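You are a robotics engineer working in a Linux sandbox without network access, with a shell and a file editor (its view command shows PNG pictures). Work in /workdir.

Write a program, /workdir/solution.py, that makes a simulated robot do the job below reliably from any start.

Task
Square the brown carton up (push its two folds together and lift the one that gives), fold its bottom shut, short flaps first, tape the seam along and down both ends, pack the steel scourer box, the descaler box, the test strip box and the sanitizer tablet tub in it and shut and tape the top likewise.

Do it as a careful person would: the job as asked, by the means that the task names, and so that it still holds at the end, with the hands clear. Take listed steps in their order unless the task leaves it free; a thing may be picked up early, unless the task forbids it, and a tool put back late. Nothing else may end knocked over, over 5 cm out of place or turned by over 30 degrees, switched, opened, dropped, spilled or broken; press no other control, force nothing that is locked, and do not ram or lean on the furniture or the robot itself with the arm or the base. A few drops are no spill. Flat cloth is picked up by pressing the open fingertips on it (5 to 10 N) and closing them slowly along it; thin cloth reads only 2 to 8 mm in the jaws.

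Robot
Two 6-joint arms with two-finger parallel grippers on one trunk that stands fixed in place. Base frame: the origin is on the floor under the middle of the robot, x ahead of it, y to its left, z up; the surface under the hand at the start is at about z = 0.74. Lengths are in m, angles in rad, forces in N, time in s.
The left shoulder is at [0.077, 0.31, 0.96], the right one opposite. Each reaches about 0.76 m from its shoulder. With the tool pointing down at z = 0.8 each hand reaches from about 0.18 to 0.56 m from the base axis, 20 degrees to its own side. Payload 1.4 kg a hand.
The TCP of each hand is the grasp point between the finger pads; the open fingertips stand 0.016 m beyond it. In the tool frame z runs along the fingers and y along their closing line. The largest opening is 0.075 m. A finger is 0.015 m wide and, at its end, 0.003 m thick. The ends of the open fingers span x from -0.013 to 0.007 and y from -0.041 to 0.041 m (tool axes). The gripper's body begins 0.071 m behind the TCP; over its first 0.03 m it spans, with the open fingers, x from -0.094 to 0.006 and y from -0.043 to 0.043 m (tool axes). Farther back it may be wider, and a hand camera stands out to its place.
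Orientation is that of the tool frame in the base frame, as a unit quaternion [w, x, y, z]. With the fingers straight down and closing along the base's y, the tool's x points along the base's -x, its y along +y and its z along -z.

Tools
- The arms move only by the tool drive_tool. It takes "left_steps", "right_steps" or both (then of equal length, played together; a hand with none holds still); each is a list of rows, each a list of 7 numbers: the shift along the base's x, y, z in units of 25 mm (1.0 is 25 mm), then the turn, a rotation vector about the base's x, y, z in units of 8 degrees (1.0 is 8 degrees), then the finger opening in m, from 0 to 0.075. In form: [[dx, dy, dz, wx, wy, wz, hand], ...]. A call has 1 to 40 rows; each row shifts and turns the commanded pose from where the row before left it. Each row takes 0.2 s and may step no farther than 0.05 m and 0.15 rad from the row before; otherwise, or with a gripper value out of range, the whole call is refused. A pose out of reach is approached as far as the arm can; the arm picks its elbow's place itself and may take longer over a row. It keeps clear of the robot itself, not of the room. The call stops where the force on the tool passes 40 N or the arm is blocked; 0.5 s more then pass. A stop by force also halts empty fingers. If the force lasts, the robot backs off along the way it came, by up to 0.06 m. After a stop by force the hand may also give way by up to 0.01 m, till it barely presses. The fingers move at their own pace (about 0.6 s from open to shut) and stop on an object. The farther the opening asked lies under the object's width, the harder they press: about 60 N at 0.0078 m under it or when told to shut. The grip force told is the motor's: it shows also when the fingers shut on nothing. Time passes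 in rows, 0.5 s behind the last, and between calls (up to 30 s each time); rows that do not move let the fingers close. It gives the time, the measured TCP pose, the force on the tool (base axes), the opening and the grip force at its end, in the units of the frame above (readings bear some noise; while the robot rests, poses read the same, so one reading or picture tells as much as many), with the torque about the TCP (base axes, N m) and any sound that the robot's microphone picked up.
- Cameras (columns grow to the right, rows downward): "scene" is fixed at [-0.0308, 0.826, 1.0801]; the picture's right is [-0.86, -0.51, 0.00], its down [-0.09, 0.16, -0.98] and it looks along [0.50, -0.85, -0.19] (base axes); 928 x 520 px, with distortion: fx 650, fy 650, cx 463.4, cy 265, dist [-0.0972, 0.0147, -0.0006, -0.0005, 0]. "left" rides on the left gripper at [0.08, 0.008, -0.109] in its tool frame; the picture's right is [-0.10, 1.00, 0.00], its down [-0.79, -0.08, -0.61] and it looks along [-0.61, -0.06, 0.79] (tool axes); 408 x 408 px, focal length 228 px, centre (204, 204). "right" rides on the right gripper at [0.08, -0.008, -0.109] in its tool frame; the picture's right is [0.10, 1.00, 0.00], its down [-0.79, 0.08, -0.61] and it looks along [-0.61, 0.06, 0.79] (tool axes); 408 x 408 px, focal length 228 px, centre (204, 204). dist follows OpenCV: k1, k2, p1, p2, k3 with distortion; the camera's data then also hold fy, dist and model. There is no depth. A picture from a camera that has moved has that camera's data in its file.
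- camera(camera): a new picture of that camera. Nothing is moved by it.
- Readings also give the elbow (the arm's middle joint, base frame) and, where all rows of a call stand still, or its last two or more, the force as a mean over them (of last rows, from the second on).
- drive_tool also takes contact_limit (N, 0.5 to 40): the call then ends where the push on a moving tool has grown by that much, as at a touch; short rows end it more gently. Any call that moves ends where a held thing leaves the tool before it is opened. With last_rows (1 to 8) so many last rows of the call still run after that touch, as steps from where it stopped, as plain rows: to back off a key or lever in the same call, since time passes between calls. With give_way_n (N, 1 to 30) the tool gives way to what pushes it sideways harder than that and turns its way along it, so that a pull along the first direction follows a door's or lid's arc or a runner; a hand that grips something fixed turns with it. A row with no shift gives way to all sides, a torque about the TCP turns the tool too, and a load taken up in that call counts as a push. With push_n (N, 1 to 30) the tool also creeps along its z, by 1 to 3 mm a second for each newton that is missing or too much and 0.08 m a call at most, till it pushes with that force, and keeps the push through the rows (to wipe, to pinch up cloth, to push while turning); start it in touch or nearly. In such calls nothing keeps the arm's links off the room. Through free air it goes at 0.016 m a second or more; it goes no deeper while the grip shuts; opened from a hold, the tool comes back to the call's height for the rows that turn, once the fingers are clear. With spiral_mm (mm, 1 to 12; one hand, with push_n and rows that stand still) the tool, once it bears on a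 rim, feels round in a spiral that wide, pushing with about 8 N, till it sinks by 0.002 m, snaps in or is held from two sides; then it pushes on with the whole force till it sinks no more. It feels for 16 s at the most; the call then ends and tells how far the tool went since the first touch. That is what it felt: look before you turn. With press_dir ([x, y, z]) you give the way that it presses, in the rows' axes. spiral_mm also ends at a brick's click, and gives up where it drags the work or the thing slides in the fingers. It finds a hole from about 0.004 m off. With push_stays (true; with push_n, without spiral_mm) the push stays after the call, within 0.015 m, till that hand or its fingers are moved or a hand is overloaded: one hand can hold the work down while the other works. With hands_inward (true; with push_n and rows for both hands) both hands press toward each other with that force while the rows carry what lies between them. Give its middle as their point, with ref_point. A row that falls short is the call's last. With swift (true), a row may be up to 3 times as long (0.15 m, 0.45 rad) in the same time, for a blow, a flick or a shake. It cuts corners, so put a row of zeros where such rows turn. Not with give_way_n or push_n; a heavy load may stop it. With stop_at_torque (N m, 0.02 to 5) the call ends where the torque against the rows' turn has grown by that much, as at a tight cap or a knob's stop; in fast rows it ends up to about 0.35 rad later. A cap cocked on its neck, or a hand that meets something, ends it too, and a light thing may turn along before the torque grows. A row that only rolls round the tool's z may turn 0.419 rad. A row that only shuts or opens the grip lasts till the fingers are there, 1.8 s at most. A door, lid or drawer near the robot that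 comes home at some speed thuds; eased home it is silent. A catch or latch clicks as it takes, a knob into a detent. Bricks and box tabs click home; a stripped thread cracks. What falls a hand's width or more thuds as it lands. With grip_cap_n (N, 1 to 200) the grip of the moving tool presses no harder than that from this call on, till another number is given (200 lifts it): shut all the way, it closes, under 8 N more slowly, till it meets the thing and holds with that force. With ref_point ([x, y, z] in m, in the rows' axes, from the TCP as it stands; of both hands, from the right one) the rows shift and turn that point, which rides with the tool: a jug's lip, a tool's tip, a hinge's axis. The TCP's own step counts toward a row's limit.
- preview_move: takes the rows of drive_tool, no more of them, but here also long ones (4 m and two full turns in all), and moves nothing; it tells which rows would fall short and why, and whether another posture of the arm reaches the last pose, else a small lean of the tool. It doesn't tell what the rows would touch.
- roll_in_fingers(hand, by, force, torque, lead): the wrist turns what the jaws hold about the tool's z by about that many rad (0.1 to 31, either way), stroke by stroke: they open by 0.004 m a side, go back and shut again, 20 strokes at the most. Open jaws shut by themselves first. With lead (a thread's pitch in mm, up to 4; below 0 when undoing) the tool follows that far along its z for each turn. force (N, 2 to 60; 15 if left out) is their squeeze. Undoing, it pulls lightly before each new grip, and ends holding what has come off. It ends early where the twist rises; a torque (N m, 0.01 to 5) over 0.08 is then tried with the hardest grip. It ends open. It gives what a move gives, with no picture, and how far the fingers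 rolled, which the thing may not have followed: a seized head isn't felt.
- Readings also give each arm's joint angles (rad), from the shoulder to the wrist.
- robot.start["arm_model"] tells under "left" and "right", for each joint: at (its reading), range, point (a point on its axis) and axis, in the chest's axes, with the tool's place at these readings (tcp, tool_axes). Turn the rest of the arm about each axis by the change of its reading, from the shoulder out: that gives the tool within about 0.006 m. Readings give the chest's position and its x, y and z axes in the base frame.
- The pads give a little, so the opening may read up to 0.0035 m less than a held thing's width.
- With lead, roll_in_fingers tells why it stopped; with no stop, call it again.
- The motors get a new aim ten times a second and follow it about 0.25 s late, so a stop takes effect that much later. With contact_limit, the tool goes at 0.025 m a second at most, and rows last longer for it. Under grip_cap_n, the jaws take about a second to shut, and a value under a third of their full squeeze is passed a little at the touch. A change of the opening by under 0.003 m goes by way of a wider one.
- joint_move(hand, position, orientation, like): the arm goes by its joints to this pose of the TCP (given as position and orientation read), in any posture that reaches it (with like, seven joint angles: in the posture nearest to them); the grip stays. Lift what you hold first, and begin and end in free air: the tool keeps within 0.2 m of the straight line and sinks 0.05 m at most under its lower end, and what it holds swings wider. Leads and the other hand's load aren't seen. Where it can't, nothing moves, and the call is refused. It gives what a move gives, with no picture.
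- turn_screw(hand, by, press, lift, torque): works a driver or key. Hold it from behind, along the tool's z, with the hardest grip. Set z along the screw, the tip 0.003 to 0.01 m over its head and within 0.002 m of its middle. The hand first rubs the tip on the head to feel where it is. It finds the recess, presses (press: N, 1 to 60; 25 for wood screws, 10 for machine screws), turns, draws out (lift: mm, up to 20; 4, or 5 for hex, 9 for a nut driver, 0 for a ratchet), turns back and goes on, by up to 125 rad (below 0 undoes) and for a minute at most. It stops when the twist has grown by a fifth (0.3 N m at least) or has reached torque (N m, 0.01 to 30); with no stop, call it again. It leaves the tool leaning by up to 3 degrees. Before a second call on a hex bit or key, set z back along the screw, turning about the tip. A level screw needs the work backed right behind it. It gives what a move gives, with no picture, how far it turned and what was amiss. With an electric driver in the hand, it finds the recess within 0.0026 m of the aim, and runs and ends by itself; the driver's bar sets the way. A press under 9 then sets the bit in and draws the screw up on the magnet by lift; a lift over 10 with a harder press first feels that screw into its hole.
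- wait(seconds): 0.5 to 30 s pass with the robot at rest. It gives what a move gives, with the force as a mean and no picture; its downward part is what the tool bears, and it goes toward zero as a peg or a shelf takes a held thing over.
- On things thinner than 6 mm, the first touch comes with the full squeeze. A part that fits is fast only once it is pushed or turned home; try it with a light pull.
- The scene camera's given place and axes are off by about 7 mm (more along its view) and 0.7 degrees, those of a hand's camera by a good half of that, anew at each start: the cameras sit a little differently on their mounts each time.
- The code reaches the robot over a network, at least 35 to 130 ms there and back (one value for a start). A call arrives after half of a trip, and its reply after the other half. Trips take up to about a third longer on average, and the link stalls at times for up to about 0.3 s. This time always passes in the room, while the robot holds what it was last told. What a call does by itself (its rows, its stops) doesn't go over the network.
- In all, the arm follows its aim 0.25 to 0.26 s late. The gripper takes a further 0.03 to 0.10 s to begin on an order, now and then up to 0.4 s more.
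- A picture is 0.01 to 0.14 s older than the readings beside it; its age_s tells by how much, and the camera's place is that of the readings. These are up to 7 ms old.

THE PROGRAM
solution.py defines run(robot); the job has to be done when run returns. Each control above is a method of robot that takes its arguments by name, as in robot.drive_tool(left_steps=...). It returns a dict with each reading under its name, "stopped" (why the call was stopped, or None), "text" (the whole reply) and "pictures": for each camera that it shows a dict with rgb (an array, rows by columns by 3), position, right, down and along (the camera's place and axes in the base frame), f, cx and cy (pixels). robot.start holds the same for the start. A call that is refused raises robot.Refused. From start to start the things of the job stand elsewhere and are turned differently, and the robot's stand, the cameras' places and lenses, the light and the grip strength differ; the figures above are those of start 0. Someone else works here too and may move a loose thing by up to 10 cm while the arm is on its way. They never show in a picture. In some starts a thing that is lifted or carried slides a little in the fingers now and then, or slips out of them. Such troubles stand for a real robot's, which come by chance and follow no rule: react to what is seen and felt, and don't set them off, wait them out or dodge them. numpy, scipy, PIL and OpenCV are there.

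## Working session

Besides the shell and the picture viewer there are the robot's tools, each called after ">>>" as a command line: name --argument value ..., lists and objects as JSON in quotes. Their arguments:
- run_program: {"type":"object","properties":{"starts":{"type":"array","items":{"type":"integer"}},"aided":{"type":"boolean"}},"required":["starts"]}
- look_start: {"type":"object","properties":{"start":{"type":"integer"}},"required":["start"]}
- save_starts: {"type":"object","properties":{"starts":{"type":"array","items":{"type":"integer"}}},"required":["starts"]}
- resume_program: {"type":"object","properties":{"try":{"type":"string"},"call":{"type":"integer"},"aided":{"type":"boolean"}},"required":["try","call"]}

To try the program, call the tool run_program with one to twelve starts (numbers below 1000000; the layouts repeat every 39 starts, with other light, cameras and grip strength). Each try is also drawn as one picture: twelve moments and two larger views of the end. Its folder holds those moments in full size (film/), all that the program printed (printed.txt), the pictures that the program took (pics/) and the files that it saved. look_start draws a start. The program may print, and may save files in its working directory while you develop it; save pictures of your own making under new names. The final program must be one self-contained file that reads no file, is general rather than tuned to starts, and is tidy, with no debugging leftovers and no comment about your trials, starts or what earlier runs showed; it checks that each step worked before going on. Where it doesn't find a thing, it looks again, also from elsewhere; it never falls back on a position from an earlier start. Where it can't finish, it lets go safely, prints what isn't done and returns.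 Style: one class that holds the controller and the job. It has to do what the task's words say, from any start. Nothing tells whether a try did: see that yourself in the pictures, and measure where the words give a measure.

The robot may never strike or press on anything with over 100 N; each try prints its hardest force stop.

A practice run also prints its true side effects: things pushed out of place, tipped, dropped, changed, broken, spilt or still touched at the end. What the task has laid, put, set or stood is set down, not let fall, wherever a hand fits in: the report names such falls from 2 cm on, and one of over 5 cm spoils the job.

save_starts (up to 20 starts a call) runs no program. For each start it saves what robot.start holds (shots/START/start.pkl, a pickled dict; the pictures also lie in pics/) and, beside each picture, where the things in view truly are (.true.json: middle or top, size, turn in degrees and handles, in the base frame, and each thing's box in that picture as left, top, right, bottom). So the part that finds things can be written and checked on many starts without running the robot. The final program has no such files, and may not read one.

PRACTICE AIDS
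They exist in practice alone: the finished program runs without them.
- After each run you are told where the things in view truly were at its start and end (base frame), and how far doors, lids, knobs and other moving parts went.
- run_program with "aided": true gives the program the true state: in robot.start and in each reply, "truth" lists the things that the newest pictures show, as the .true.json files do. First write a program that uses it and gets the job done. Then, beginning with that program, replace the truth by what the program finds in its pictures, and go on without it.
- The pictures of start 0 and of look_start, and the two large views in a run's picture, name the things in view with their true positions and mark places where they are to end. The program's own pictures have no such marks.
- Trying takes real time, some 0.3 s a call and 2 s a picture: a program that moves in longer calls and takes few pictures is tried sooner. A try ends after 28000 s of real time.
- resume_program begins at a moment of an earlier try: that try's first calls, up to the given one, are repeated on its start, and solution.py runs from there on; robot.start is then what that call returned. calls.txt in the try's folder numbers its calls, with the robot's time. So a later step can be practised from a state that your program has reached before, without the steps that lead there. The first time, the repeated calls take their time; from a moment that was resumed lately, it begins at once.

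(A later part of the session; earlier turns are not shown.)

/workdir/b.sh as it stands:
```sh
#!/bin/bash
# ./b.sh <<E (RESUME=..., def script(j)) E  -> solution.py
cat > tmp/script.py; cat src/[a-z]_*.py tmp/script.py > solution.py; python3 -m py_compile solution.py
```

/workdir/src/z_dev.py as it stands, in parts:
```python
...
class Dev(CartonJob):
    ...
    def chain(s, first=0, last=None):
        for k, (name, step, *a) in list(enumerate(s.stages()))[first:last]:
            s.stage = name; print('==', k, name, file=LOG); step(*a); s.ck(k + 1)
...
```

```bash
cd /workdir && cat src/d_fold.py
```

```text
    # ------------------------------------------------------------------ the carton

    def model(self, **changes):
        return carton_model(**{**self.carton, **changes})

    def note_carton(self, **changes):
        """Keep the carton's state, and a block round it for the arms to keep clear of."""
        self.carton.update(changes)
        axes = rz(self.carton['yaw'])
        corners = self.model().reshape(-1, 3) @ axes
        self.obstacles['carton'] = [block(axes @ (corners.max(0) + corners.min(0)) / 2, np.ptp(corners, axis=0), axes)]

    def carton_axes(self):
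        """The middle of the walls, the direction along the long walls to the right, and the one away from the robot."""
        return self.model()[::3].mean((0, 1)), heading(self.carton['yaw']), heading(self.carton['yaw'] + np.pi / 2)

    def outward(self, hand, point):
        return unit((point - arm_base(hand)) * [1, 1, 0])

    def work_spot(self):
        return self.free_spot((0.26, 0.28), WORK_SPOT, np.array([0.04, 0.05, 0.15]))

    def plan_squaring(self, last, but):
        """A left fingertip lies against the left fold, the outer right one in the notch of the right fold, which it takes round to `last`."""
        first, start = np.array([self.carton[key] for key in ('x', 'y', 'yaw')]), self.carton['corner']
        clear = first + [max(0, PLATFORM[..., 0].max() + 0.02 - self.model()[..., 0].min()), 0, 0]
        #        angle, shift (-1 as found, 0 clear of the platform, 1 at the end), most push along the rising wall
        stages = ((0, -1, 7), (0, 0, 7), *((angle, 0, 20) for angle in (0, 7, 12, 22, 35, 50, 60)), (65, 0.5, 7), (70, 1, 7),
                  *((angle, 1, 7) for angle in (80, 92, 103, 113, 123, 131)), (120, 1, 2), (107, 1, 2), (95, 1, 2))
        model = functools.cache(self.model)

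        def plan(along, away, *lean):
            paths = dict(left=[], right=[])
            for angle, shift, most in stages:
                t, share = max(rad(angle), start), max(shift, 0)
                x, y, yaw = first if shift < 0 else clear + share * (last - clear)
                u, v = heading(yaw), heading(yaw + np.pi / 2)
                fold = np.array([x, y, TABLE]) - (LENGTH + (1 - share) * WIDTH * np.cos(start)) / 2 * u
                wall, way = np.cos(t) * u + np.sin(t) * UP, np.cos(t) * UP - np.sin(t) * u
                push = min(most, np.interp(t, rad([7, 12, 22, 35, 50]), [19, 17, 13, 9, 7]))
                force = (0.6 + 1.5 * min(t, 1)) * min(1, push / 7) * way - push * wall
                x, y, _ = fold + (LENGTH * u + WIDTH * wall) / 2
                there = model(x=x, y=y, yaw=yaw, corner=t)
                leans = (*blend(lean[:6], share), *blend(lean[6:], min(t / rad(90), 1)), 20)
                R = [rz(yaw + np.pi / 2 + rad(swing)) @ rx(rad(over)) @ ry(-rad(tilt)) @ DOWN for swing, tilt, over in np.reshape(leans, (2, 3))]
                left = dict(p=fold + along * v + (0.012 * share - 0.002) * UP - 0.003 * u, R=R[0], w=0, at=TIP, avoid=there,
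                            F=-0.9 * (force @ u) * u - 3 * (1 - share) * UP)
                right = dict(p=fold + along * v + (LENGTH - 0.004) * u + (WIDTH - 0.004) * wall + 0.004 * UP, R=R[1], w=OPEN, at=OUTER_TIP, F=force)
                if not paths['left']:
                    for hand, to, out in (('left', left, -0.005 * u), ('right', right, 0.024 * wall)):
                        paths[hand] = [dict(to, p=to['p'] + out + lift * UP, F=np.zeros(3)) for lift in (0.05, 0)]
                if len(paths['left']) > 14:
                    left.update(p=fold + away * v - 0.17 * u + 0.09 * UP, F=np.zeros(3))
                paths['left'].append(left)
                paths['right'].append(right)
            return paths

        return self.planned(plan, [0, -0.03] + [0, 22, -33] * 2 + [0, 5] * 2, [0.012, 0.03, 5, 16, 3, 15, 16, 8] + [8, 12] * 2, but)

    def square_up(self):
        """Push the folds together, lift the one that gives and bend it well past square, since the card springs back."""
        _, u, _ = self.carton_axes()
        start = self.carton['corner']
        last = self.free_spot((0.27, 0.29), np.array([self.carton[key] for key in ('x', 'y', 'yaw')]), np.array([0.03, 0.05, 0.2]))
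        try:
            paths = self.plan_squaring(last, ['carton'])
        except Failed:
            paths = self.plan_squaring(last, ['carton', *ITEMS])
        self.approach(paths)
        wall, notch = np.cos(start) * u + np.sin(start) * UP, paths['right'][2]['p'] - 0.002 * UP
        self.follow(paths, 1, 2, step=0.008)
        self.move(left=dict(F=-3 * UP, at=TIP))
        if start < rad(6):
            self.move(0.005, right=dict(p=np.r_[paths['right'][1]['p'][:2], TABLE - 0.006], at=OUTER_TIP))
            notch[2] = self.pose('right', OUTER_TIP)[0][2] + self.notch_height
        self.move(0.005, right=dict(p=notch + 0.012 * wall, at=OUTER_TIP))
        self.settle('right', within=0.0007)
        self.move(0.004, right=dict(p=notch - 0.008 * wall, at=OUTER_TIP))
        self.move(left=dict(F=paths['left'][2]['F'] * [0.7, 0.7, 1], at=TIP), right=dict(F=-6 * wall, at=OUTER_TIP))
        found = {hand: (self.pose(hand, path[2]['at'])[0] - path[2]['p']) * [1, 1, hand == 'right'] for hand, path in paths.items()}
        self.note('found', found['left'], found['right'], 'notch', notch - paths['right'][2]['p'])
        if (found['right'] - found['left']) @ wall < -0.015:
            self.notch_height -= 0.002
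            raise Failed('the fingertip has passed over the fold')
        for hand, path in paths.items():
            for to in path:
                to['p'] = to['p'] + found[hand]
        self.follow(paths, 3, 6, step=0.005)
        self.follow(paths, 6, 9, step=0.008)
        span = [(read('right', OUTER_TIP)[0] - read('left', TIP)[0]) @ u for read in (self.pose, self.aimed)]
        if span[0] - span[1] > 0.012:
            self.follow({hand: path[7:2:-1] for hand, path in paths.items()}, step=0.01)
            self.notch_height += 0.0015
            raise Failed('the fold does not give')
        for first, end in ((9, 12), (12, 15), (15, 19)):
            self.follow(paths, first, end, step=0.01)
        self.reply = self.robot.wait(seconds=8)
        self.follow(paths, 19)
        self.move(0.008, right=dict(p=paths['right'][-1]['p'] + 0.015 * heading(last[2]) + 0.035 * UP, F=np.zeros(3), at=OUTER_TIP))
        self.note_carton(x=last[0], y=last[1], yaw=last[2], corner=rad(88))

    def roll_over(self):
        """Squeeze the end walls, lift the carton and turn its near side up: two left fingertips turn it, a right one is its bearing."""
        middle, u, v = self.carton_axes()
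        roll = self.carton['roll']
        first = np.array([*middle[:2], self.carton['yaw']])
        last = self.work_spot()
        low, high = middle[2], TABLE + 0.185
        down = self.model(roll=roll - np.pi / 2)[::3].mean((0, 1))[2]
        #        height, share of the way, turn, gap, squeeze
        stages = ((low + 0.06, 0, 0, 0.04, 0), (low, 0, 0, 0.02, 0), (low, 0, 0, 0, 0), (low, 0, 0, 0, 8), (low + 0.03, 0, 0, 0, 8),
                  (high - 0.015, 0.1, 15, 0, 8), (high, 0.5, 45, 0, 8), (high - 0.005, 1, 75, 0, 8), (down + 0.02, 1, 90, 0, 8),
                  (down, 1, 90, 0, 8), (down, 1, 90, 0, 0), (down, 1, 90, 0.025, 0), (down + 0.04, 1, 75, 0.05, 0))
        model = functools.cache(self.model)
        rise = 0.021 * (down < TABLE + 0.07)

        def plan(cone, start, *bearing):
            left, right = [], []
            for height, share, turned, gap, squeeze in stages:
                x, y, yaw = first + share * (last - first)
                u, v = heading(yaw), heading(yaw + np.pi / 2)
                p = [x, y, height] + rise * (np.sin(rad(turned)) * UP - np.cos(rad(turned)) * v)
                lean = np.sin(rad(start - turned)) * v - np.cos(rad(start - turned)) * UP
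                there = model(x=x, y=y, yaw=yaw, roll=roll - rad(turned))
                there = there + (height - there[::3].mean((0, 1))[2]) * UP * (squeeze > 0)
                left.append(dict(p=p - (END + gap) * u, R=frame(np.cos(rad(cone)) * u + np.sin(rad(cone)) * lean, lean), w=0.06 - rise / 2, at=TIP,
                                 F=squeeze * u, avoid=there))
                right.append(dict(p=p + (END + gap) * u, R=pointing(-u, *blend(bearing, turned / 90)), w=0, at=TIP, F=-squeeze * u, avoid=there))
            return dict(left=left, right=right)

        paths = self.planned(plan, [35, 50] + [35, -45, 0] * 2, [8, 25] + [15, 15, 30] * 2, but=['carton'])
        self.approach(paths)
        self.follow(paths, 1, 2)
        self.follow(paths, 2, 4, step=0.008)
        self.follow(paths, 4, 9, step=0.02)
        self.follow(paths, 9, 12, step=0.008)
        self.follow(paths, 12)
        self.note_carton(x=last[0], y=last[1], yaw=last[2], roll=roll - np.pi / 2)

    def upper_end(self):
        return 'top' if np.cos(self.carton['roll']) > 0 else 'bottom'

    def fold_short_flaps(self, furthest):
        """One hand each bends the short flaps in, well past level, so that they stay about level."""
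        middle, u, v = self.carton_axes()
        end = self.upper_end()
        #        angle, gap, push
        stages = ((0, 0.03, 0), (0, 0, 0), (20, 0, 2.5), (45, 0, 5), (75, 0, 4.5), (105, 0, 4.5), (furthest - 20, 0, 4), (furthest, 0, 4),
                  (120, 0, 2), (90, 0, 0), (75, 0.03, 0), (70, 0.1, 0))
        models = [self.model(**{end: pairs(0, angle + 3)}) for angle, _, _ in stages]

        def plan(*lean):
            paths = {}
            for hand, ends in zip(SIDE, np.reshape(lean, (2, 6))):
                inward, paths[hand] = SIDE[hand] * u, []
                for (angle, gap, push), there in zip(stages, models):
                    flap, face = np.cos(rad(angle)) * UP + np.sin(rad(angle)) * inward, np.sin(rad(angle)) * UP - np.cos(rad(angle)) * inward
                    p = middle + (HEIGHT / 2 - 0.004) * UP - (END - BOARD / 2) * inward + 0.052 * flap + (BOARD / 2 + gap) * face
                    paths[hand].append(dict(p=p, R=pointing(inward, *blend(ends, angle / furthest)), w=0, at=TIP, F=-push * face, avoid=there))
            return paths

        paths = self.planned(plan, [35, 0, 0, 75, 0, 0] * 2, [25, 40, 60, 20, 40, 60] * 2, but=['carton'])
        self.approach(paths)
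        self.follow(paths, 1, 8)
        self.reply = self.robot.wait(seconds=8)
        self.follow(paths, 8)
        self.note_carton(**{end: pairs(0, 90)})

    def fold_long_flaps(self):
        """The left hand bends the far flap in, the right hand the near one, just opposite each other."""
        middle, u, v = self.carton_axes()
        end = self.upper_end()
        #        angle, gap, push
        stages = ((0, 0.025, 0), (0, 0, 0), (10, 0, 5), *((angle, 0, 5.5) for angle in (20, 30, 40, 50, 62, 75, 89)), (70, 0, 2), (53, 0, 0), (50, 0.035, 0))
        models = [self.model(**{end: pairs(angle + 3, 90)}) for angle, _, _ in stages]

        def plan(along, *lean):
            paths = {}
            for hand, ends in zip(SIDE, np.reshape(lean, (2, 6))):
                inward, paths[hand] = -SIDE[hand] * v, []
                for (angle, gap, push), there in zip(stages, models):
                    flap, face = np.cos(rad(angle)) * UP + np.sin(rad(angle)) * inward, np.sin(rad(angle)) * UP - np.cos(rad(angle)) * inward
                    p = middle + HEIGHT / 2 * UP + along * u - (FLANK - BOARD / 2) * inward + 0.06 * flap + (BOARD / 2 + gap) * face
                    paths[hand].append(dict(p=p, R=pointing(SIDE[hand] * u, *blend(ends, angle / 90)), w=0, at=TIP, way=-face, avoid=there,
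                                            F=-push * (face + 0.2 * min(1, (90 - angle) / 25) * flap)))
            return paths

        paths = self.planned(plan, [-0.02, 45, -50, 0, 50, -20, 0, 45, -60, 0, 50, -30, 0], [0.02] + [25, 40, 60, 20, 40, 60] * 2, but=['carton'])
        self.approach(paths)
        self.follow(paths, 1, 2)
        self.settle(*SIDE, within=0.003, tries=2)
        if not self.push(paths, 2, 10):
            self.follow(paths, 1, 2)
            self.follow(paths, 0, 1)
            raise Failed('the long flaps catch on the short ones')
        self.reply = self.robot.wait(seconds=5)
        self.follow(paths, 10)
        self.note_carton(**{end: pairs(50, 90)})

    def turn_round(self):
        """Turn the shut carton by half a turn on the table: two fingertips push it round at opposite corners."""
        left_to_turn = np.pi
        while left_to_turn > rad(6):
            middle, _, _ = self.carton_axes()
            yaw, height = self.carton['yaw'], self.obstacles['carton'][0][:, 2].max() - 0.022
            #           place of the fingertip on the carton, direction of its push
            contacts = [(rz(k * np.pi) @ place, rz(k * np.pi) @ way) for k in (0, 1)
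                        for place, way in (([0.085, -FLANK, 0], [0, 1, 0]), ([END, 0.052, 0], [-1, 0, 0]))]
            facing = [(yaw + np.arctan2(-way[1], -way[0])) % (2 * np.pi) for _, way in contacts]
            place, way = contacts[np.argmin(facing)]
            stroke = min(left_to_turn, rad(127) - min(facing))
            shares = (0, 0, 0, 0.17, 0.33, 0.5, 0.67, 0.83, 1, 1, 1)
            offsets = ((0.02, 0.05), (0.02, 0), *[(0, 0)] * 7, (0.015, 0), (0.02, 0.05))
            models = [self.model(yaw=yaw + share * stroke) for share in shares]

            def plan(*lean):
                paths = {}
                for hand, ends in zip(SIDE, np.reshape(lean, (2, 6))):
                    paths[hand] = []
                    for share, (gap, lift), there in zip(shares, offsets, models):
                        axes = SIDE[hand] * rz(yaw + share * stroke)
                        p = np.r_[middle[:2], height + lift] + axes @ (place - gap * way)
                        paths[hand].append(dict(p=p, R=pointing(self.outward(hand, p), *blend(ends, share)), w=0, at=TIP,
                                                F=0.7 * (gap == 0) * axes @ way, avoid=there))
                return paths

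            paths = self.planned(plan, [60, 0, 0] * 4, [20, 40, 50] * 4, but=['carton'])
            self.approach(paths)
            self.follow(paths, 1)
            self.note_carton(yaw=yaw + stroke)
            self.find_carton()
            left_to_turn -= self.carton['yaw'] - yaw
        self.note_carton(yaw=self.carton['yaw'] - np.pi)
```

```bash
cd /workdir && cat src/e_tape.py src/f_pack.py
```

```text
    # ------------------------------------------------------------------ the tape gun

    def park(self, *hands):
        self.travel(**{hand: dict(q=rad([25 * SIDE[hand], 0, 78, 72, 0, 0])) for hand in hands})

    def note_gun(self, pose):
        self.gun = pose
        self.obstacles['gun'] = gun_slabs(*pose)

    def over_gun(self, grasp, pose, back):
        (point, R), (x, y, yaw) = grasp, pose
        return dict(p=[x, y, TABLE + GUN_HEIGHT] + rz(yaw) @ (point - back * R[:, 2]), R=rz(yaw) @ R)

    def take_gun(self, grasp):
        for _ in range(3):
            believed = self.gun
            self.travel(right=dict(self.over_gun(grasp, believed, 0.07), w=OPEN))
            self.find_gun(believed, [self.look('right')])
            if np.linalg.norm(self.aimed('right')[0] - self.over_gun(grasp, self.gun, 0.07)['p']) < 0.02 and abs(self.gun[2] - believed[2]) < 0.15:
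                break
        else:
            raise Failed('the tape gun is not where it was')
        self.move(0.015, right=[dict(self.over_gun(grasp, self.gun, back), w=0.06) for back in (0.05, 0)])
        self.settle('right', within=0.0015, tries=3)
        self.move(rows=3, right=dict(w=0))
        if abs(self.reply['right_width'] - HANDLE_WIDTH) > 0.004:
            self.move(rows=3, right=dict(w=0.06))
            raise Failed("the tape gun's handle is not in the fingers")
        point, R = self.grasp = grasp
        self.payload['right'] = GUN_WEIGHT, R.T @ (GUN_MIDDLE - point)
        self.held['right'] = np.c_[(GUN_BALLS[:, :3] - point) @ R, GUN_BALLS[:, 3]]
        del self.obstacles['gun']
        self.move(0.01, right=dict(p=self.aimed('right')[0] + 0.05 * UP))

    def put_gun(self, pose):
        down = self.over_gun(self.grasp, pose, 0)
        self.travel(right=dict(down, p=down['p'] + 0.05 * UP))
        self.move(0.008, right=dict(down, p=down['p'] - 0.002 * UP))
        self.payload['right'], self.held['right'] = (0.0, np.zeros(3)), np.zeros((0, 4))
        self.move(rows=3, right={})
        self.move(rows=3, right=dict(w=0.06))
        self.note_gun(pose)
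        self.move(0.02, right=self.over_gun(self.grasp, pose, 0.08))

    def stand_gun(self):
        """Lay the gun aside, turned so that the hand can take it for taping."""
        middle, u, _ = self.carton_axes()
        place = np.array([max(0.38, self.edge + 0.1), min(-0.575, middle[1] + 0.205 * u[1] - 0.145), 0])
        x, y, _ = self.outward('right', place)
        self.gun_stand = place + [0, 0, np.arctan2(y, x) + rad(82)]
        self.take_gun(TO_CARRY)
        self.gun_home = self.gun
        self.put_gun(self.gun_stand)

    def seam(self):
        """The middle of the shut flaps' upper face, and the direction along the seam to the left."""
        middle, u, _ = self.carton_axes()
        return middle + (HEIGHT + BOARD) / 2 * UP, -u

    def rolling(self, along, height, push=(0, 0), steep=82):
        """The waypoint that has the gun's roller there, measured from the seam's middle, pushing along the seam and down."""
        top, way = self.seam()
        point, R = self.grasp
        c, s = np.cos(rad(steep)), np.sin(rad(steep))
        gun = np.c_[-c * way - s * UP, c * UP - s * way, np.cross(UP, way)]
        return dict(p=top + along * way + height * UP, R=gun @ R, at=R.T @ (ROLLER - point), F=push[0] * way - push[1] * UP)

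    def hold_flaps(self):
        """Two left fingertips press the long flaps shut near their left end."""
        top, way = self.seam()
        end = self.upper_end()
        #        height, push, flap angle, opening
        stages = ((0.075, 0, 53, 0.066), (0.043, 0, 56, 0.066), (0.026, 6, 69, 0.05), (0.012, 8, 81, 0.042), (-0.001, 9, 91, 0.04))
        models = [self.model(**{end: pairs(angle, 90)}) for _, _, angle, _ in stages]

        def plan(dip, swing):
            return dict(left=[dict(p=top + 0.09 * way + height * UP, R=pointing(-way, dip, swing), w=opening, at=TIP, F=-push * UP, way=-UP, avoid=there)
                              for (height, push, _, opening), there in zip(stages, models)])

        paths = self.planned(plan, [45, 0], [4, 5], but=['carton'])
        self.approach(paths)
        self.follow(paths, 1, 2)
        if not self.push(paths, 2, within=0.004):
            raise Failed('the long flaps do not go down')
        self.note_carton(**{end: pairs(90, 90)})

    def back_carton(self):
        """One left fingertip on the top and one on the left wall keep the carton from sliding and from rearing."""
        top, way = self.seam()
        there = self.model()
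        wall_tip = TIP + [0, OPEN / 2, 0]

        def plan(swing, tilt):
            R = turn(rad(tilt) * way) @ pointing(-way, 73, swing, -90)
            corner = top + END * way - OPEN * abs(R[2, 1]) * UP
            return dict(left=[dict(p=corner + gap * way + lift * UP, R=R, w=OPEN, at=wall_tip, avoid=there)
                              for gap, lift in ((0.015, 0.055), (0.015, 0.004), (0, 0))])

        paths = self.planned(plan, [0, 0], [5, 15], but=['carton'])
        self.approach(paths)
        self.follow(paths, 1, step=0.008)
        self.move(left=dict(F=-5 * UP, at=TIP - [0, OPEN / 2, 0]))

    def lift_left(self):
        self.move(left=dict(F=np.zeros(3)))
        self.move(0.02, left=dict(p=self.aimed('left')[0] + 0.02 * self.seam()[1] + 0.05 * UP))

    def tape_seam(self):
        """Roll tape from the right end of the seam to beyond its middle, and tear it off."""
        r = ROLLER_RADIUS
        self.travel(right=self.rolling(-0.115, 0.05))
        self.move(0.008, right=[self.rolling(-0.115, r), self.rolling(-0.115, r, (0, 7.5))])
        for along in (-0.08, -0.035, 0.015):
            self.move(0.006, right=self.rolling(along, r, (0.5, 7.5)))
        self.move(0.01, right=[self.rolling(0.015, r), self.rolling(0.01, 0.04)])
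        self.move(0.02, right=self.rolling(-0.08, 0.07))

    def tape_end(self):
        """Roll tape up the right wall, round its edge and on to the seam, and tear it off."""
        r, way = ROLLER_RADIUS, self.seam()[1]
        self.travel(right=self.rolling(-END - r - 0.03, -0.065))
        self.move(0.008, right=self.rolling(-END - r, -0.065))
        #        along the seam, height, push along the seam and down
        stages = ((-END - r, -0.065, 7, 0), (-END - r, -0.035, 7, 0), (-END - r, -0.001, 7, 0), (-END - r + 0.004, 0.011, 3, 0),
                  (-END + 0.004, r, 0.5, 1), (-END + 0.008, r, 0.5, 7.5), (-END + 0.05, r, 0.5, 7.5), (-END + 0.05, r, 0, 0))
        for along, height, *push in stages:
            self.move(0.006, right=self.rolling(along, height, push), left=dict(F=-0.9 * push[0] * way - 5 * UP, at=TIP))
        self.move(0.015, right=[self.rolling(-END + 0.04, 0.05), self.rolling(-END - 0.04, 0.07)])

    # ------------------------------------------------------------------ packing

    def note_item(self, name, p, yaw, size):
        self.items[name] = p, yaw, size
        self.obstacles[name] = [block(p + size[2] / 2 * UP, size, rz(yaw))]

    def gripping(self, name, p, yaw, tilt, shift, lean, lift, play):
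        """The waypoint with the fingers about an item that stands there. The hand tilts toward its camera, along the item."""
        length, width, height = self.items[name][2]
        lift += max(height - 0.01, 0.02) + width / 2 * abs(rad(lean))
        return dict(p=p + shift * (length - width + 0.01) * heading(yaw) + lift * UP, w=min(OPEN, width + play),
                    R=rz(yaw) @ rx(rad(lean)) @ ry(-rad(tilt)) @ DOWN, spare=0.002, apart=True)

    def plan_carry(self, name, hand, setting_down, usual, spread, but):
        """The best way for this hand to take the item and go on as `setting_down` says, and its worst shortfall."""
        p, yaw, size = self.items[name]
        out = self.outward(hand, p)
        ways, leeway = ([np.arctan2(out[1], out[0])], 50) if size[0] == size[1] else ([yaw, yaw + np.pi], 6)
        best = None, np.inf
        for way in (way for way in ways if heading(way) @ out > -0.6):
            def plan(tilt, shift, swing, lean, *rest):
                take = [dict(self.gripping(name, p, way + rad(swing), tilt, shift, lean, lift, 0.024), avoid=self.obstacles['carton']) for lift in (0.06, 0)]
                return {hand: take + setting_down(tilt, shift, *rest)}

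            x, worst = self.choose(plan, [22, 0, 0, 0, *usual], [spread[0], 0.25, leeway, 4, *spread[1:]], but=[name, *but], tries=2)
            if worst < best[1]:
                best = plan(*x)[hand], worst
        return best

    def berth(self, name):
        middle, u, v = self.carton_axes()
        return np.r_[middle[:2], TABLE + 2 * BOARD] + BERTHS[name] @ np.array([u, v])

    def plan_stowing(self, name):
        """The right hand's way with the item from the table to its berth. Boxes at the ends are lowered clear of the wall and slid up to it."""
        middle, u, v = self.carton_axes()
        along = BERTHS[name][0]
        berth, yaw, inward = self.berth(name), self.carton['yaw'] + np.pi * (along < 0), -np.sign(along) * (abs(along) > 0.05) * u
        rim = HEIGHT + FLAP + BOARD
        walls = np.array([block(np.r_[middle[:2], TABLE + rim / 2] + (half + 0.03) * way, (0.06, 0.3, rim), np.c_[way, np.cross(UP, way), UP])
                          for half, out in ((LENGTH / 2, u), (WIDTH / 2, v)) for way in (out, -out)])

        def setting_down(tilt, shift, lean_above, lean, steeper):
            stages = ((lean_above, rim + 0.015, 0.016), ((lean + lean_above) / 2, rim - 0.06, 0.016), (lean, 0.05, 0.012), (lean, 0.006, 0.012), (lean, 0, 0))
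            return [dict(self.gripping(name, berth + gap * inward, yaw, tilt - steeper, shift, angle, lift, 0.008), avoid=walls) for angle, lift, gap in stages]

        return self.plan_carry(name, 'right', setting_down, [0, 0, 0], [12, 9, 9, 4], ['carton'])

    def plan_relay(self, name):
        """The left hand's way with the item to a free place from where the right hand can stow it."""
        p, yaw, size = self.items[name]
        spots = np.array([(x, y, TABLE + 0.03) for x in np.arange(max(self.edge, 0.25) + 0.04, 0.46, 0.02) for y in np.arange(-0.08, 0.13, 0.02)])
        room = gaps(spots, self.slabs(name, 'table')) - 0.05
        far = np.max([np.linalg.norm((spots - arm_base(hand))[:, :2], axis=1) for hand in SIDE], 0)
        order = [k for k in np.argsort(np.maximum(far, 0.43) - 3 * np.minimum(room, 0.035)) if room[k] > 0.01]
        best, least = None, 0.9
        for k, way in itertools.product(order[:6:2], rad([-35, -70, 10])):
            spot = np.r_[spots[k, :2], TABLE]

            def setting_down(tilt, shift, lean, swing):
                return [self.gripping(name, spot, way + rad(swing), tilt, shift, lean, lift, 0.022) for lift in (0.06, 0.04, 0.02, 0)]

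            path, worst = self.plan_carry(name, 'left', setting_down, [0, 0], [20, 3, 6], [])
            self.note_item(name, spot, way, size)
            worst = max(worst, self.plan_stowing(name)[1] if worst < least else 1)
            self.note_item(name, p, yaw, size)
            if worst < least:
                best, least = (path, spot, way), worst
            if least < 0.5:
                break
        return best

    def carry_item(self, name, hand, path):
        """Take the item and set it down along this path; tells whether it was still there to be taken."""
        over, at, above, *lower, down = path
        p, yaw, size = self.items[name]
        self.travel(**{hand: dict(over, w=OPEN)})
        if not self.make_out_item([self.look(hand)], name):
            raise Failed(f'the {name} is not where it was')
        now, turned, size_now = self.items[name]
        turned = ((turned - yaw + np.pi / 2) % np.pi - np.pi / 2) * (size[0] > size[1])
        if size_now != size or np.linalg.norm(now - p) > 0.02 or abs(turned) > rad(10):
            return False
        over, at = (dict(to, p=now + rz(turned) @ (to['p'] - p), R=rz(turned) @ to['R']) for to in (over, at))
        self.move(0.012, **{hand: [dict(over, p=over['p'] - 0.015 * UP), at]})
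        self.settle(hand, within=0.002, tries=2)
        self.move(rows=4, **{hand: dict(w=size[1] - 0.006)})
        if not -0.005 < self.reply[hand + '_width'] - size[1] < 0.006:
            self.move(rows=3, **{hand: at})
            raise Failed(f'the {name} is not in the fingers')
        corners = self.obstacles.pop(name)[0]
        overhang = max(0, PLATFORM[..., 0].max() + 0.02 - corners[:, 0].min())
        corners = (corners - at['p']) @ at['R']
        self.held[hand] = np.c_[corners + 0.3 * (corners.mean(0) - corners), np.full(8, 0.012)]
        self.move(0.015, **{hand: [dict(p=at['p'] + [overhang, 0, lift]) for lift in (0.003, 0.06)]})
        self.travel(**{hand: dict(above, w=self.opening[hand])})
        self.move(0.02, **{hand: [dict(to, w=self.opening[hand]) for to in lower[:-1]]})
        self.settle(hand, within=0.002, tries=2)
        self.move(0.008, **{hand: [dict(to, w=self.opening[hand]) for to in (lower[-1], down)]})
        self.move(rows=3, **{hand: dict(w=down['w'])})
        self.held[hand] = np.zeros((0, 4))
        self.move(0.02, **{hand: [dict(p=down['p'] + 0.03 * UP), *lower[-2::-1], above]})
        return True

    def draw_nearer(self, name):
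        """Hook a left fingertip behind the nearer end of an item that is out of grasp, and draw it round."""
        p, yaw, (length, width, height) = self.items[name]
        out = self.outward('left', p)
        along, across = (way * np.copysign(1, way @ out) for way in (heading(yaw), heading(yaw + np.pi / 2)))
        edge = p - 0.7 * (length - width) * along + width / 2 * across + (height - 0.014) * UP

        def plan(*lean):
            return dict(left=[dict(p=edge + pull * out + lift * UP, R=pointing(out, *lean), w=0, at=TIP)
                              for pull, lift in ((0.03, 0.045), (0.03, 0), (-0.05, 0), (-0.035, 0.06))])

        paths = self.planned(plan, [50, 0, 0], [8, 15, 45], but=[name])
        self.travel(left=paths['left'][0])
        self.follow(paths, 1, step=0.008)

    def pack_next(self):
        """Stow the next item if the right hand can take it, or else bring it into its reach."""
        name = self.unpacked[0]
        path, worst = self.plan_stowing(name)
        if worst < 0.9:
            if self.carry_item(name, 'right', path):
                self.move(rows=2, right=dict(w=OPEN))
                self.look('right')
                self.unpacked.remove(name)
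            return
        relay = self.plan_relay(name)
        self.park('right')
        if not relay:
            self.draw_nearer(name)
            self.find_items()
        elif self.carry_item(name, 'left', relay[0]):
            self.note_item(name, *relay[1:], self.items[name][2])
        self.park('left')
```

```bash
cd /workdir && cat src/g_job.py src/z_dev.py; cat tmp/da.sh tmp/dryall.py
```

```text
    # ------------------------------------------------------------------ the job

    def attempt(self, step, *arguments):
        """Run a step and tell whether it got through. If not, the hands are taken back."""
        try:
            step(*arguments)
            return True
        except (Failed, self.robot.Refused) as failure:
            print(f'Trouble: {failure}.')
            self.withdraw()
            return False

    def insist(self, step, *arguments):
        if not any(self.attempt(step, *arguments) for _ in range(3)):
            raise Failed('a step has failed three times')

    def square(self):
        for _ in range(4):
            self.attempt(self.square_up)
            self.find_carton(*(dict(corner=rad(angle)) for angle in (2, 30, 55, 75, 88)))
            if self.carton['corner'] > rad(78):
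                self.squared = True
                return
        raise Failed('the carton does not stay square')

    def roll_to(self, roll):
        for _ in range(5):
            before = self.carton['roll']
            if abs(before - roll) < 0.1:
                return
            self.attempt(self.roll_over)
            self.find_carton(dict(roll=before), dict(roll=before - np.pi / 2))
        raise Failed('the carton does not turn over')

    def fold_flaps(self):
        for _ in range(3):
            self.attempt(self.fold_short_flaps, 158 if self.unpacked else 141)
            self.find_carton()
            folded = self.attempt(self.fold_long_flaps)
            self.find_carton()
            if folded:
                return
        raise Failed('the flaps do not stay folded')

    def tape(self):
        """Tape the right half of the seam and the right end, turn the carton round and do the same again."""
        for half in range(2):
            self.insist(self.take_gun, TO_TAPE)
            if not half:
                self.hold_flaps()
            self.tape_seam()
            if not half:
                self.lift_left()
            self.find_carton()
            self.back_carton()
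            self.tape_end()
            self.lift_left()
            self.put_gun(self.gun_stand)
            self.find_carton()
            if not half:
                self.turn_round()

    def pack(self):
        self.find_items()
        self.park('left')
        for _ in range(16):
            if not self.unpacked:
                return self.find_carton()
            if not self.attempt(self.pack_next):
                self.find_items()
        raise Failed(f'the {self.unpacked[0]} cannot be packed')

    def return_gun(self):
        self.insist(self.take_gun, TO_CARRY)
        self.put_gun(self.gun_home)
        self.park(*SIDE)

    def stages(self):
        return [('finding the things', self.insist, self.survey), ('laying the tape gun ready', self.insist, self.stand_gun),
                ('squaring the carton up', self.square), ('turning its bottom up', self.roll_to, -np.pi),
                ('folding its bottom shut', self.fold_flaps), ('taping its bottom', self.tape),
                ('standing it upright', self.roll_to, -2 * np.pi), ('packing it', self.pack),
                ('folding its top shut', self.fold_flaps), ('taping its top', self.tape), ('putting the tape gun back', self.return_gun)]

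import pickle, os, sys, traceback, time
np.set_printoptions(precision=4, suppress=True, linewidth=200)
LOG = open('log.txt', 'a', buffering=1) if not globals().get('OFFLINE') else open(os.devnull, 'w')
def mm(v): return np.round(np.asarray(v) * 1e3).astype(int).tolist()
def dg(v): return np.round(np.degrees(v)).astype(int).tolist()
class Spy:
    def __init__(s, r, n): s.r = r; s.n = n; s.start = r.start; s.Refused = r.Refused; s.last = []; s.t = 0
    def __getattr__(s, k):
        def f(**kw):
            o = getattr(s.r, k)(**kw); s.n += 1; s.t = o.get('t', s.t)
            if k == 'camera': s.last.append(o)
            else:
                s.last = []
                extra = [l for l in o['text'].split('\n') if not l.startswith(('left_', 'right_', 't:', 'chest', 'stops so far', 'stopped in', 'left joints', 'right joints'))]
                if extra or o['stopped']: print('  >>', s.n, o['stopped'] or '', *extra, file=LOG)
            return o
        return f
def caller(k=2):
    f = sys._getframe(k)
    while f.f_code.co_name in ('follow', 'look_at', '<listcomp>', 'approach', 'look', 'planned', 'choose', 'f'): f = f.f_back
    return f.f_code.co_name
class Dev(CartonJob):
    dry = False; trust = True; hover = False
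    def note(s, *a): print('  ', s.robot.n, *[mm(x) if isinstance(x, np.ndarray) else x for x in a], file=LOG)
    def ck(s, name):
        d = {k: v for k, v in s.__dict__.items() if k not in ('robot', 'lacks')}
        if not s.dry: pickle.dump((s.robot.n, d), open(f'ck_{name}.pkl', 'wb'))
        print('CK', name, s.robot.n, 't=%.0f' % s.robot.t, file=LOG)
    def things(s): return {t['name'].replace('brown carton', 'bc'): t for o in s.robot.last for t in o.get('truth', [])}
    def snap(s, *cams):
        for c in cams: s.robot.camera(camera=c)
        return s.things()
    def look(s, hand):
        if s.dry: return dict(hand=hand)
        v = CartonJob.look(s, hand); T = {t['name'].replace('brown carton', 'bc'): t for t in s.robot.last[-1].get('truth', [])}
        d = {k: x for k, x in v.items() if k not in ('chroma', 'hidden', 'rgb')}
        pickle.dump(dict(d, png=cv2.imencode('.png', v['rgb'])[1], truth=T, carton=dict(s.carton), errors=s.errors, gun=s.gun, items=dict(s.items), grasp=s.grasp, tag=caller(), n=s.robot.n), open('view_%04d.pkl' % s.robot.n, 'wb')); return v
    def st(s, tag, *hands, at=(0, 0, 0)):
        for h in hands:
            p, R = s.pose(h, at); p1, R1 = s.aimed(h, at)
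            s.note(tag, h[0], p, 'e', p - p1, dg(turn_vector(R @ R1.T)), 'F', s.reply[h + '_wrist_force'], 'w', s.reply[h + '_width'])
    def follow(s, paths, first=0, last=None, step=0.015):
        CartonJob.follow(s, paths, first, last, step)
        if not s.dry: s.note(caller(), first, last, *[x for h, p in paths.items() for at in [p[first:last][-1].get('at', (0, 0, 0))] for x in (h[0], s.pose(h, at)[0] - s.aimed(h, at)[0])])
    def push(s, paths, first=0, last=None, **k):
        n = s.robot.n; ok = CartonJob.push(s, paths, first, last, **k)
        if not s.dry: s.note('push', ok, s.robot.n - n, 'calls', *[x for h, p in paths.items() for to in [p[first:last][-1]] for x in (h[0], s.pose(h, to['at'])[0] - to['p'], np.round(s.wrench[h][:3], 1).tolist())])
        return ok
    def approach(s, paths):
        CartonJob.approach(s, paths)
        if s.hover and not s.dry: s.look('left')
    def choose(s, plan, usual, *a, **k):
        t = time.time(); x, worst = CartonJob.choose(s, plan, usual, *a, **k); name = plan.__qualname__.split('.')[1]
        s.worst = getattr(s, 'worst', {}); why = s.why(plan(*x), k.get('but', a[1] if len(a) > 1 else ())) if worst > .6 else ''
        if name != 'plan_carry': s.worst[name] = max(s.worst.get(name, (0, '')), (worst, why))
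        if name not in ('travel', 'plan_carry', 'look_at', 'hold_flaps', 'back_carton') or worst > .7 and name != 'plan_carry' or worst < .9 and name == 'plan_carry': s.note('plan', name, *(['%.3g' % v for v in x] if name != 'travel' else []), '| %.2f %.1fs' % (worst, time.time() - t), why)
        return x, worst
    def why(s, paths, but):
        s.shortfalls(paths, s.slabs(*but))
        out = [(l.max(), f'{k if isinstance(k, str) else k[0][0] + " " + k[1]} {[int(i) for i in np.unravel_index(l.argmax(), l.shape)]}') for k, l in s.lacks.items() if l.size]
        return '; '.join('%s %.1f' % (n, v) for v, n in sorted(out)[::-1][:2])
    def attempt(s, step, *a):
        def logged(*a):
            try: step(*a)
            except Failed as e: s.note('FAILED', step.__name__, e, [(f.name, f.lineno) for f in traceback.extract_tb(e.__traceback__)][1:]); print(s.robot.n, step.__name__, end=' '); raise
        return CartonJob.attempt(s, logged, *a)
    def true_carton(s, T):
        c = dict(s.carton); p = None
        for a, b in (('bc left wall', 'bc right wall'), ('bc', 'bc back wall')):
            if a in T and b in T: p = (np.array(T[a]['centre']) + T[b]['centre']) / 2
        if p is None or 'bc' not in T: return None
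        yaw = rad(T['bc']['yaw']); c.update(x=p[0], y=p[1], yaw=yaw + np.pi * np.round((c['yaw'] - yaw) / np.pi), z=p[2])
        for n in ('left', 'right'):
            if f'bc {n} wall' in T: c['corner'] = rad(T[f'bc {n} wall']['now'])
        for end in ('bottom', 'top'):
            f = lambda *ns: [T[f'bc {n} {end} flap']['now'] for n in ns if f'bc {n} {end} flap' in T]
            c[end] = pairs(*[np.mean(f(*ns) or [np.degrees(c[end][k])]) for k, ns in enumerate((('front', 'back'), ('left', 'right')))])
        return c
    def make_out_carton(s, views, otherwise):
        if s.dry: return True
        t = time.process_time(); was = dict(s.carton); ok = CartonJob.make_out_carton(s, views, otherwise); t = time.process_time() - t; got = dict(s.carton); s.carton = was
        T = s.snap('scene') if s.robot.last and 'truth' in s.robot.last[-1] else {}; c = s.true_carton(T); s.carton = got
        end = s.upper_end(); s.note('carton', ok, int(s.info[0]), float(s.info[1]), '%.1fs' % t, 'at', mm([got['x'], got['y']]), dg([got['yaw'], got['roll'], got['corner']]), dg(got[end]), 'moved', mm([got['x'] - was['x'], got['y'] - was['y']]), dg(got['yaw'] - was['yaw']))
        if c:
            z = c.pop('z'); pickle.dump((T, c, [otherwise]), open('true_%04d.pkl' % s.robot.n, 'wb'))
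            s.note('   true: err', mm([got['x'] - c['x'], got['y'] - c['y']]), dg([got['yaw'] - c['yaw'], got['corner'] - c['corner']]), 'z', mm(z - carton_model(**c)[::3].mean((0, 1))[2]), {n[3:].replace(' flap', '').replace('bottom', 'b'): round(t['now']) for n, t in sorted(T.items()) if t.get('now', 0) > 3 and n not in ('bc back wall', 'bc right wall')})
            if not s.trust:
                c['roll'] = min([was['roll']] + [o['roll'] for o in otherwise if 'roll' in o], key=lambda r: abs(z - carton_model(**dict(c, roll=r))[::3].mean((0, 1))[2]))
                s.note_carton(**c); return True
        return ok
    def make_out_gun(s, views, near):
        if s.dry: return True
        ok = CartonJob.make_out_gun(s, views, near); t = s.things().get('red tape gun')
        s.note('gun', ok, caller(3), *([s.gun[:2], dg(s.gun[2]), 'moved', s.gun[:2] - near[:2]] if ok else []), *(['err', s.gun[:2] - t['centre'][:2], dg(s.gun[2] - rad(t['yaw'])), 'tilt', t['tilt']] if ok and t else []))
        return ok
    def make_out_item(s, views, name, **k):
        if s.dry: return True
        was = s.items.get(name); ok = CartonJob.make_out_item(s, views, name, **k); t = s.things().get(name)
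        if ok and s.items[name] is not was or caller() == 'carry_item':
            p, yaw, size = s.items[name]
            s.note('item', name[:8], ok, caller(), p[:2], dg(yaw), 'SIDE' * (size != ITEMS[name]), *(['moved', (p - was[0])[:2]] if was else []), *(['err', p[:2] - t['centre'][:2], round((np.degrees(yaw) - t['yaw'] + 90) % 180 - 90)] if t else []))
        return ok
    def carry_item(s, name, hand, path):
        ok = CartonJob.carry_item(s, name, hand, path)
        if ok and not s.dry:
            t = s.snap(hand).get(name); m, u, v = s.carton_axes()
            if t: s.note('set down', name[:8], hand, np.array(t['centre']), 'in carton', (t['centre'] - m) @ np.c_[u, v], round((t['yaw'] - np.degrees(s.carton['yaw']) + 90) % 180 - 90), 'tilt', t['tilt'])
        return ok
    def tape_seam(s): n = s.rips; CartonJob.tape_seam(s); s.note('seam rips', s.rips - n)
    def tape_end(s): n = s.rips; CartonJob.tape_end(s); s.note('end rips', s.rips - n)
    def chain(s, first=0, last=None):
        for k, (name, step, *a) in list(enumerate(s.stages()))[first:last]:
            s.stage = name; print('==', k, name, file=LOG); step(*a); s.ck(k + 1)
def Rx(d): return rx(rad(d))
def Ry(d): return ry(rad(d))
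def Rz(d): return rz(rad(d))
def A(*x): return np.array(x, float)
def run(robot):
    n = 0; d = None
    if RESUME: n, d = pickle.load(open('/workdir/runs/%s/ck_%s.pkl' % RESUME, 'rb'))
    j = Dev(Spy(robot, n))
    if d: j.__dict__.update(d); j.reply = robot.start if 'left_position' in robot.start else j.reply
    try: script(j); print('done', j.robot.n)
    except Exception as e: print(traceback.format_exc(), file=LOG); print('END', j.robot.n, getattr(j, 'stage', ''), repr(e))
#!/bin/bash
# da.sh first last [layouts]
a=$1; b=$2; shift 2; L=(${@:-$(seq 0 38 | grep -v '^12$')}); n=${#L[@]}
(timeout 570 python3 tmp/dryall.py $a $b ${L[@]:0:$((n/2))} > tmp/d0.txt 2>&1 &  timeout 570 python3 tmp/dryall.py $a $b ${L[@]:$((n/2))} > tmp/d1.txt 2>&1; wait); cat tmp/d0.txt tmp/d1.txt | cut -c1-230
exec(open('/workdir/tmp/hd.py').read())
# dryall.py first last layouts...
first,last=map(int,sys.argv[1:3]); ks=list(map(int,sys.argv[3:]))
if len(ks)==1: LOG=sys.stdout
class D(Dev):
    def attempt(s,step,*a): step(*a); return True
    def draw_nearer(s,name):
        Dev.draw_nearer(s,name); print('(draw',name[:4],end=') ')
        p,yaw,sz=s.items[name]; o=s.outward('left',p); rel=(yaw-np.arctan2(o[1],o[0])+np.pi/2)%np.pi-np.pi/2; s.note_item(name,p-.03*o,yaw-np.sign(rel)*rad(35),sz)
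for k in ks:
    j=dryjob(k,D); t=time.time(); j.worst={}; print(k,end=' ')
    try:
        if first>2:
            j.chain(1,2); j.squared=True; x,y,yaw=j.work_spot(); j.note_carton(x=x,y=y,yaw=yaw,corner=np.pi/2,roll=-np.pi if first<7 else -2*np.pi,bottom=pairs(0,0) if first<5 else pairs(90,90))
            if first==6: j.note_carton(roll=-np.pi)
            if first>7: j.unpacked=[]; [j.obstacles.pop(n) for n in ITEMS]
        j.chain(first,last); out='ok'
    except Failed as e: out=f'FAIL {j.stage}: {e} '+str([f.name for f in traceback.extract_tb(e.__traceback__)][2:])
    print(out,'spot',mm([j.carton['x'],j.carton['y']]),dg(j.carton['yaw']),'%.0fs sim %.0f'%(time.time()-t,j.robot.t),*[f'| {n} {w:.1f} {y}' for n,(w,y) in j.worst.items() if w>.7],flush=True)
```

```bash
cd /workdir && sed -i 's/errors=s.errors, gun=s.gun, items/errors=s.errors, gunpose=s.gun, items/' src/z_dev.py && cat tmp/ds.py | head -60 && ./b.sh <<'E'
RESUME=None
def script(j):
    j.trust=True; j.hover=False; j.chain(0,None)
E
```

```text
exec(open('/workdir/tmp/hd.py').read())
sys.path.insert(0,'/workdir/tmp'); from vm import sheet
def load(f):
    v=pickle.load(open(f,'rb')); v.setdefault('open',True); v.setdefault('other arm',(np.zeros((1,0,3)),[],[]))
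    if 'png' in v: v['rgb']=cv2.imdecode(v.pop('png'),1)
    return v
def views(run): return [load(f) for f in sorted(glob.glob(f'/workdir/runs/{run}/view_*.pkl'))]
def job(s,cls=CartonJob):
    class R: start=pickle.load(open(f'/workdir/shots/{s}/start.pkl','rb'))
    return cls(R)
def ckjob(run,k,cls=CartonJob):
    j=cls(R0); j.__dict__.update(pickle.load(open(f'/workdir/runs/{run}/ck_{k}.pkl','rb'))[1]); return j
def runviews(run,k=1):
    j=ckjob(run,k); return j,[j.placed(v) for v in views(run)]
S56=[0,5,10,13,14,22,25,29,32,37]
def truth(V):
    T={}
    for v in V: T.update(v['truth'])
    return T
ERR=pickle.load(open('/workdir/tmp/err2.pkl','rb'))
def calibrated(s,run='056',cls=CartonJob):
    j=job(s,cls); j.errors=ERR[s]; V=[j.placed(v) for v in views(f'{run}_start{s}')]; return j,V,truth(V)
def ortho(v,z,x0,x1,y0,y1,res,im=None):
    X,Y=np.meshgrid(np.arange(x1,x0,-res),np.arange(y1,y0,-res),indexing='ij'); uv=project(v,np.dstack([X,Y,0*X+z])).astype(np.float32)
    return cv2.remap((v['rgb']*(1-v['hidden'][...,None]) if im is None else im),uv[...,0],uv[...,1],cv2.INTER_LINEAR)
def draw(v,pieces,sc=3,im=None,col=(0,255,0)):
    im=cv2.resize(v['rgb'],None,fx=sc,fy=sc,interpolation=cv2.INTER_CUBIC) if im is None else im
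    for p in outline(v,pieces,step=2)[2]: cv2.circle(im,tuple(((p+.5)*sc-.5).round().astype(int).tolist()),1 if sc>1 else 0,col,-1)
    return im
def flip(im): return np.ascontiguousarray(im[::-1,::-1])
def crop(v,im,p,r=90,sc=3):
    x,y=np.clip(project(v,p),r,408-r).astype(int); return np.ascontiguousarray(im[(y-r)*sc:(y+r)*sc,(x-r)*sc:(x+r)*sc][::-1,::-1])
def fit(V,c,shape,g,lee,re=(8,4,3,2)): return fit_outline(V,c,lambda x:(shape(*x),[v['eye'] for v in V]),g,lee,re)
def untwist(s,V):
    """move the views into the true frame (takes out the common shift)"""
    t=A(*L[s]['m'][:2],rad(L[s]['yaw'])); f=fit(V[:5]+V[6:11],'card',flat_carton,t,[.01,.01,.03])[0]; R=rz(t[2]-f[2])
    for v in V: p,a=v['eye']; v['eye']=R@(p-A(*f[:2],0))+A(*t[:2],0),R@a
```

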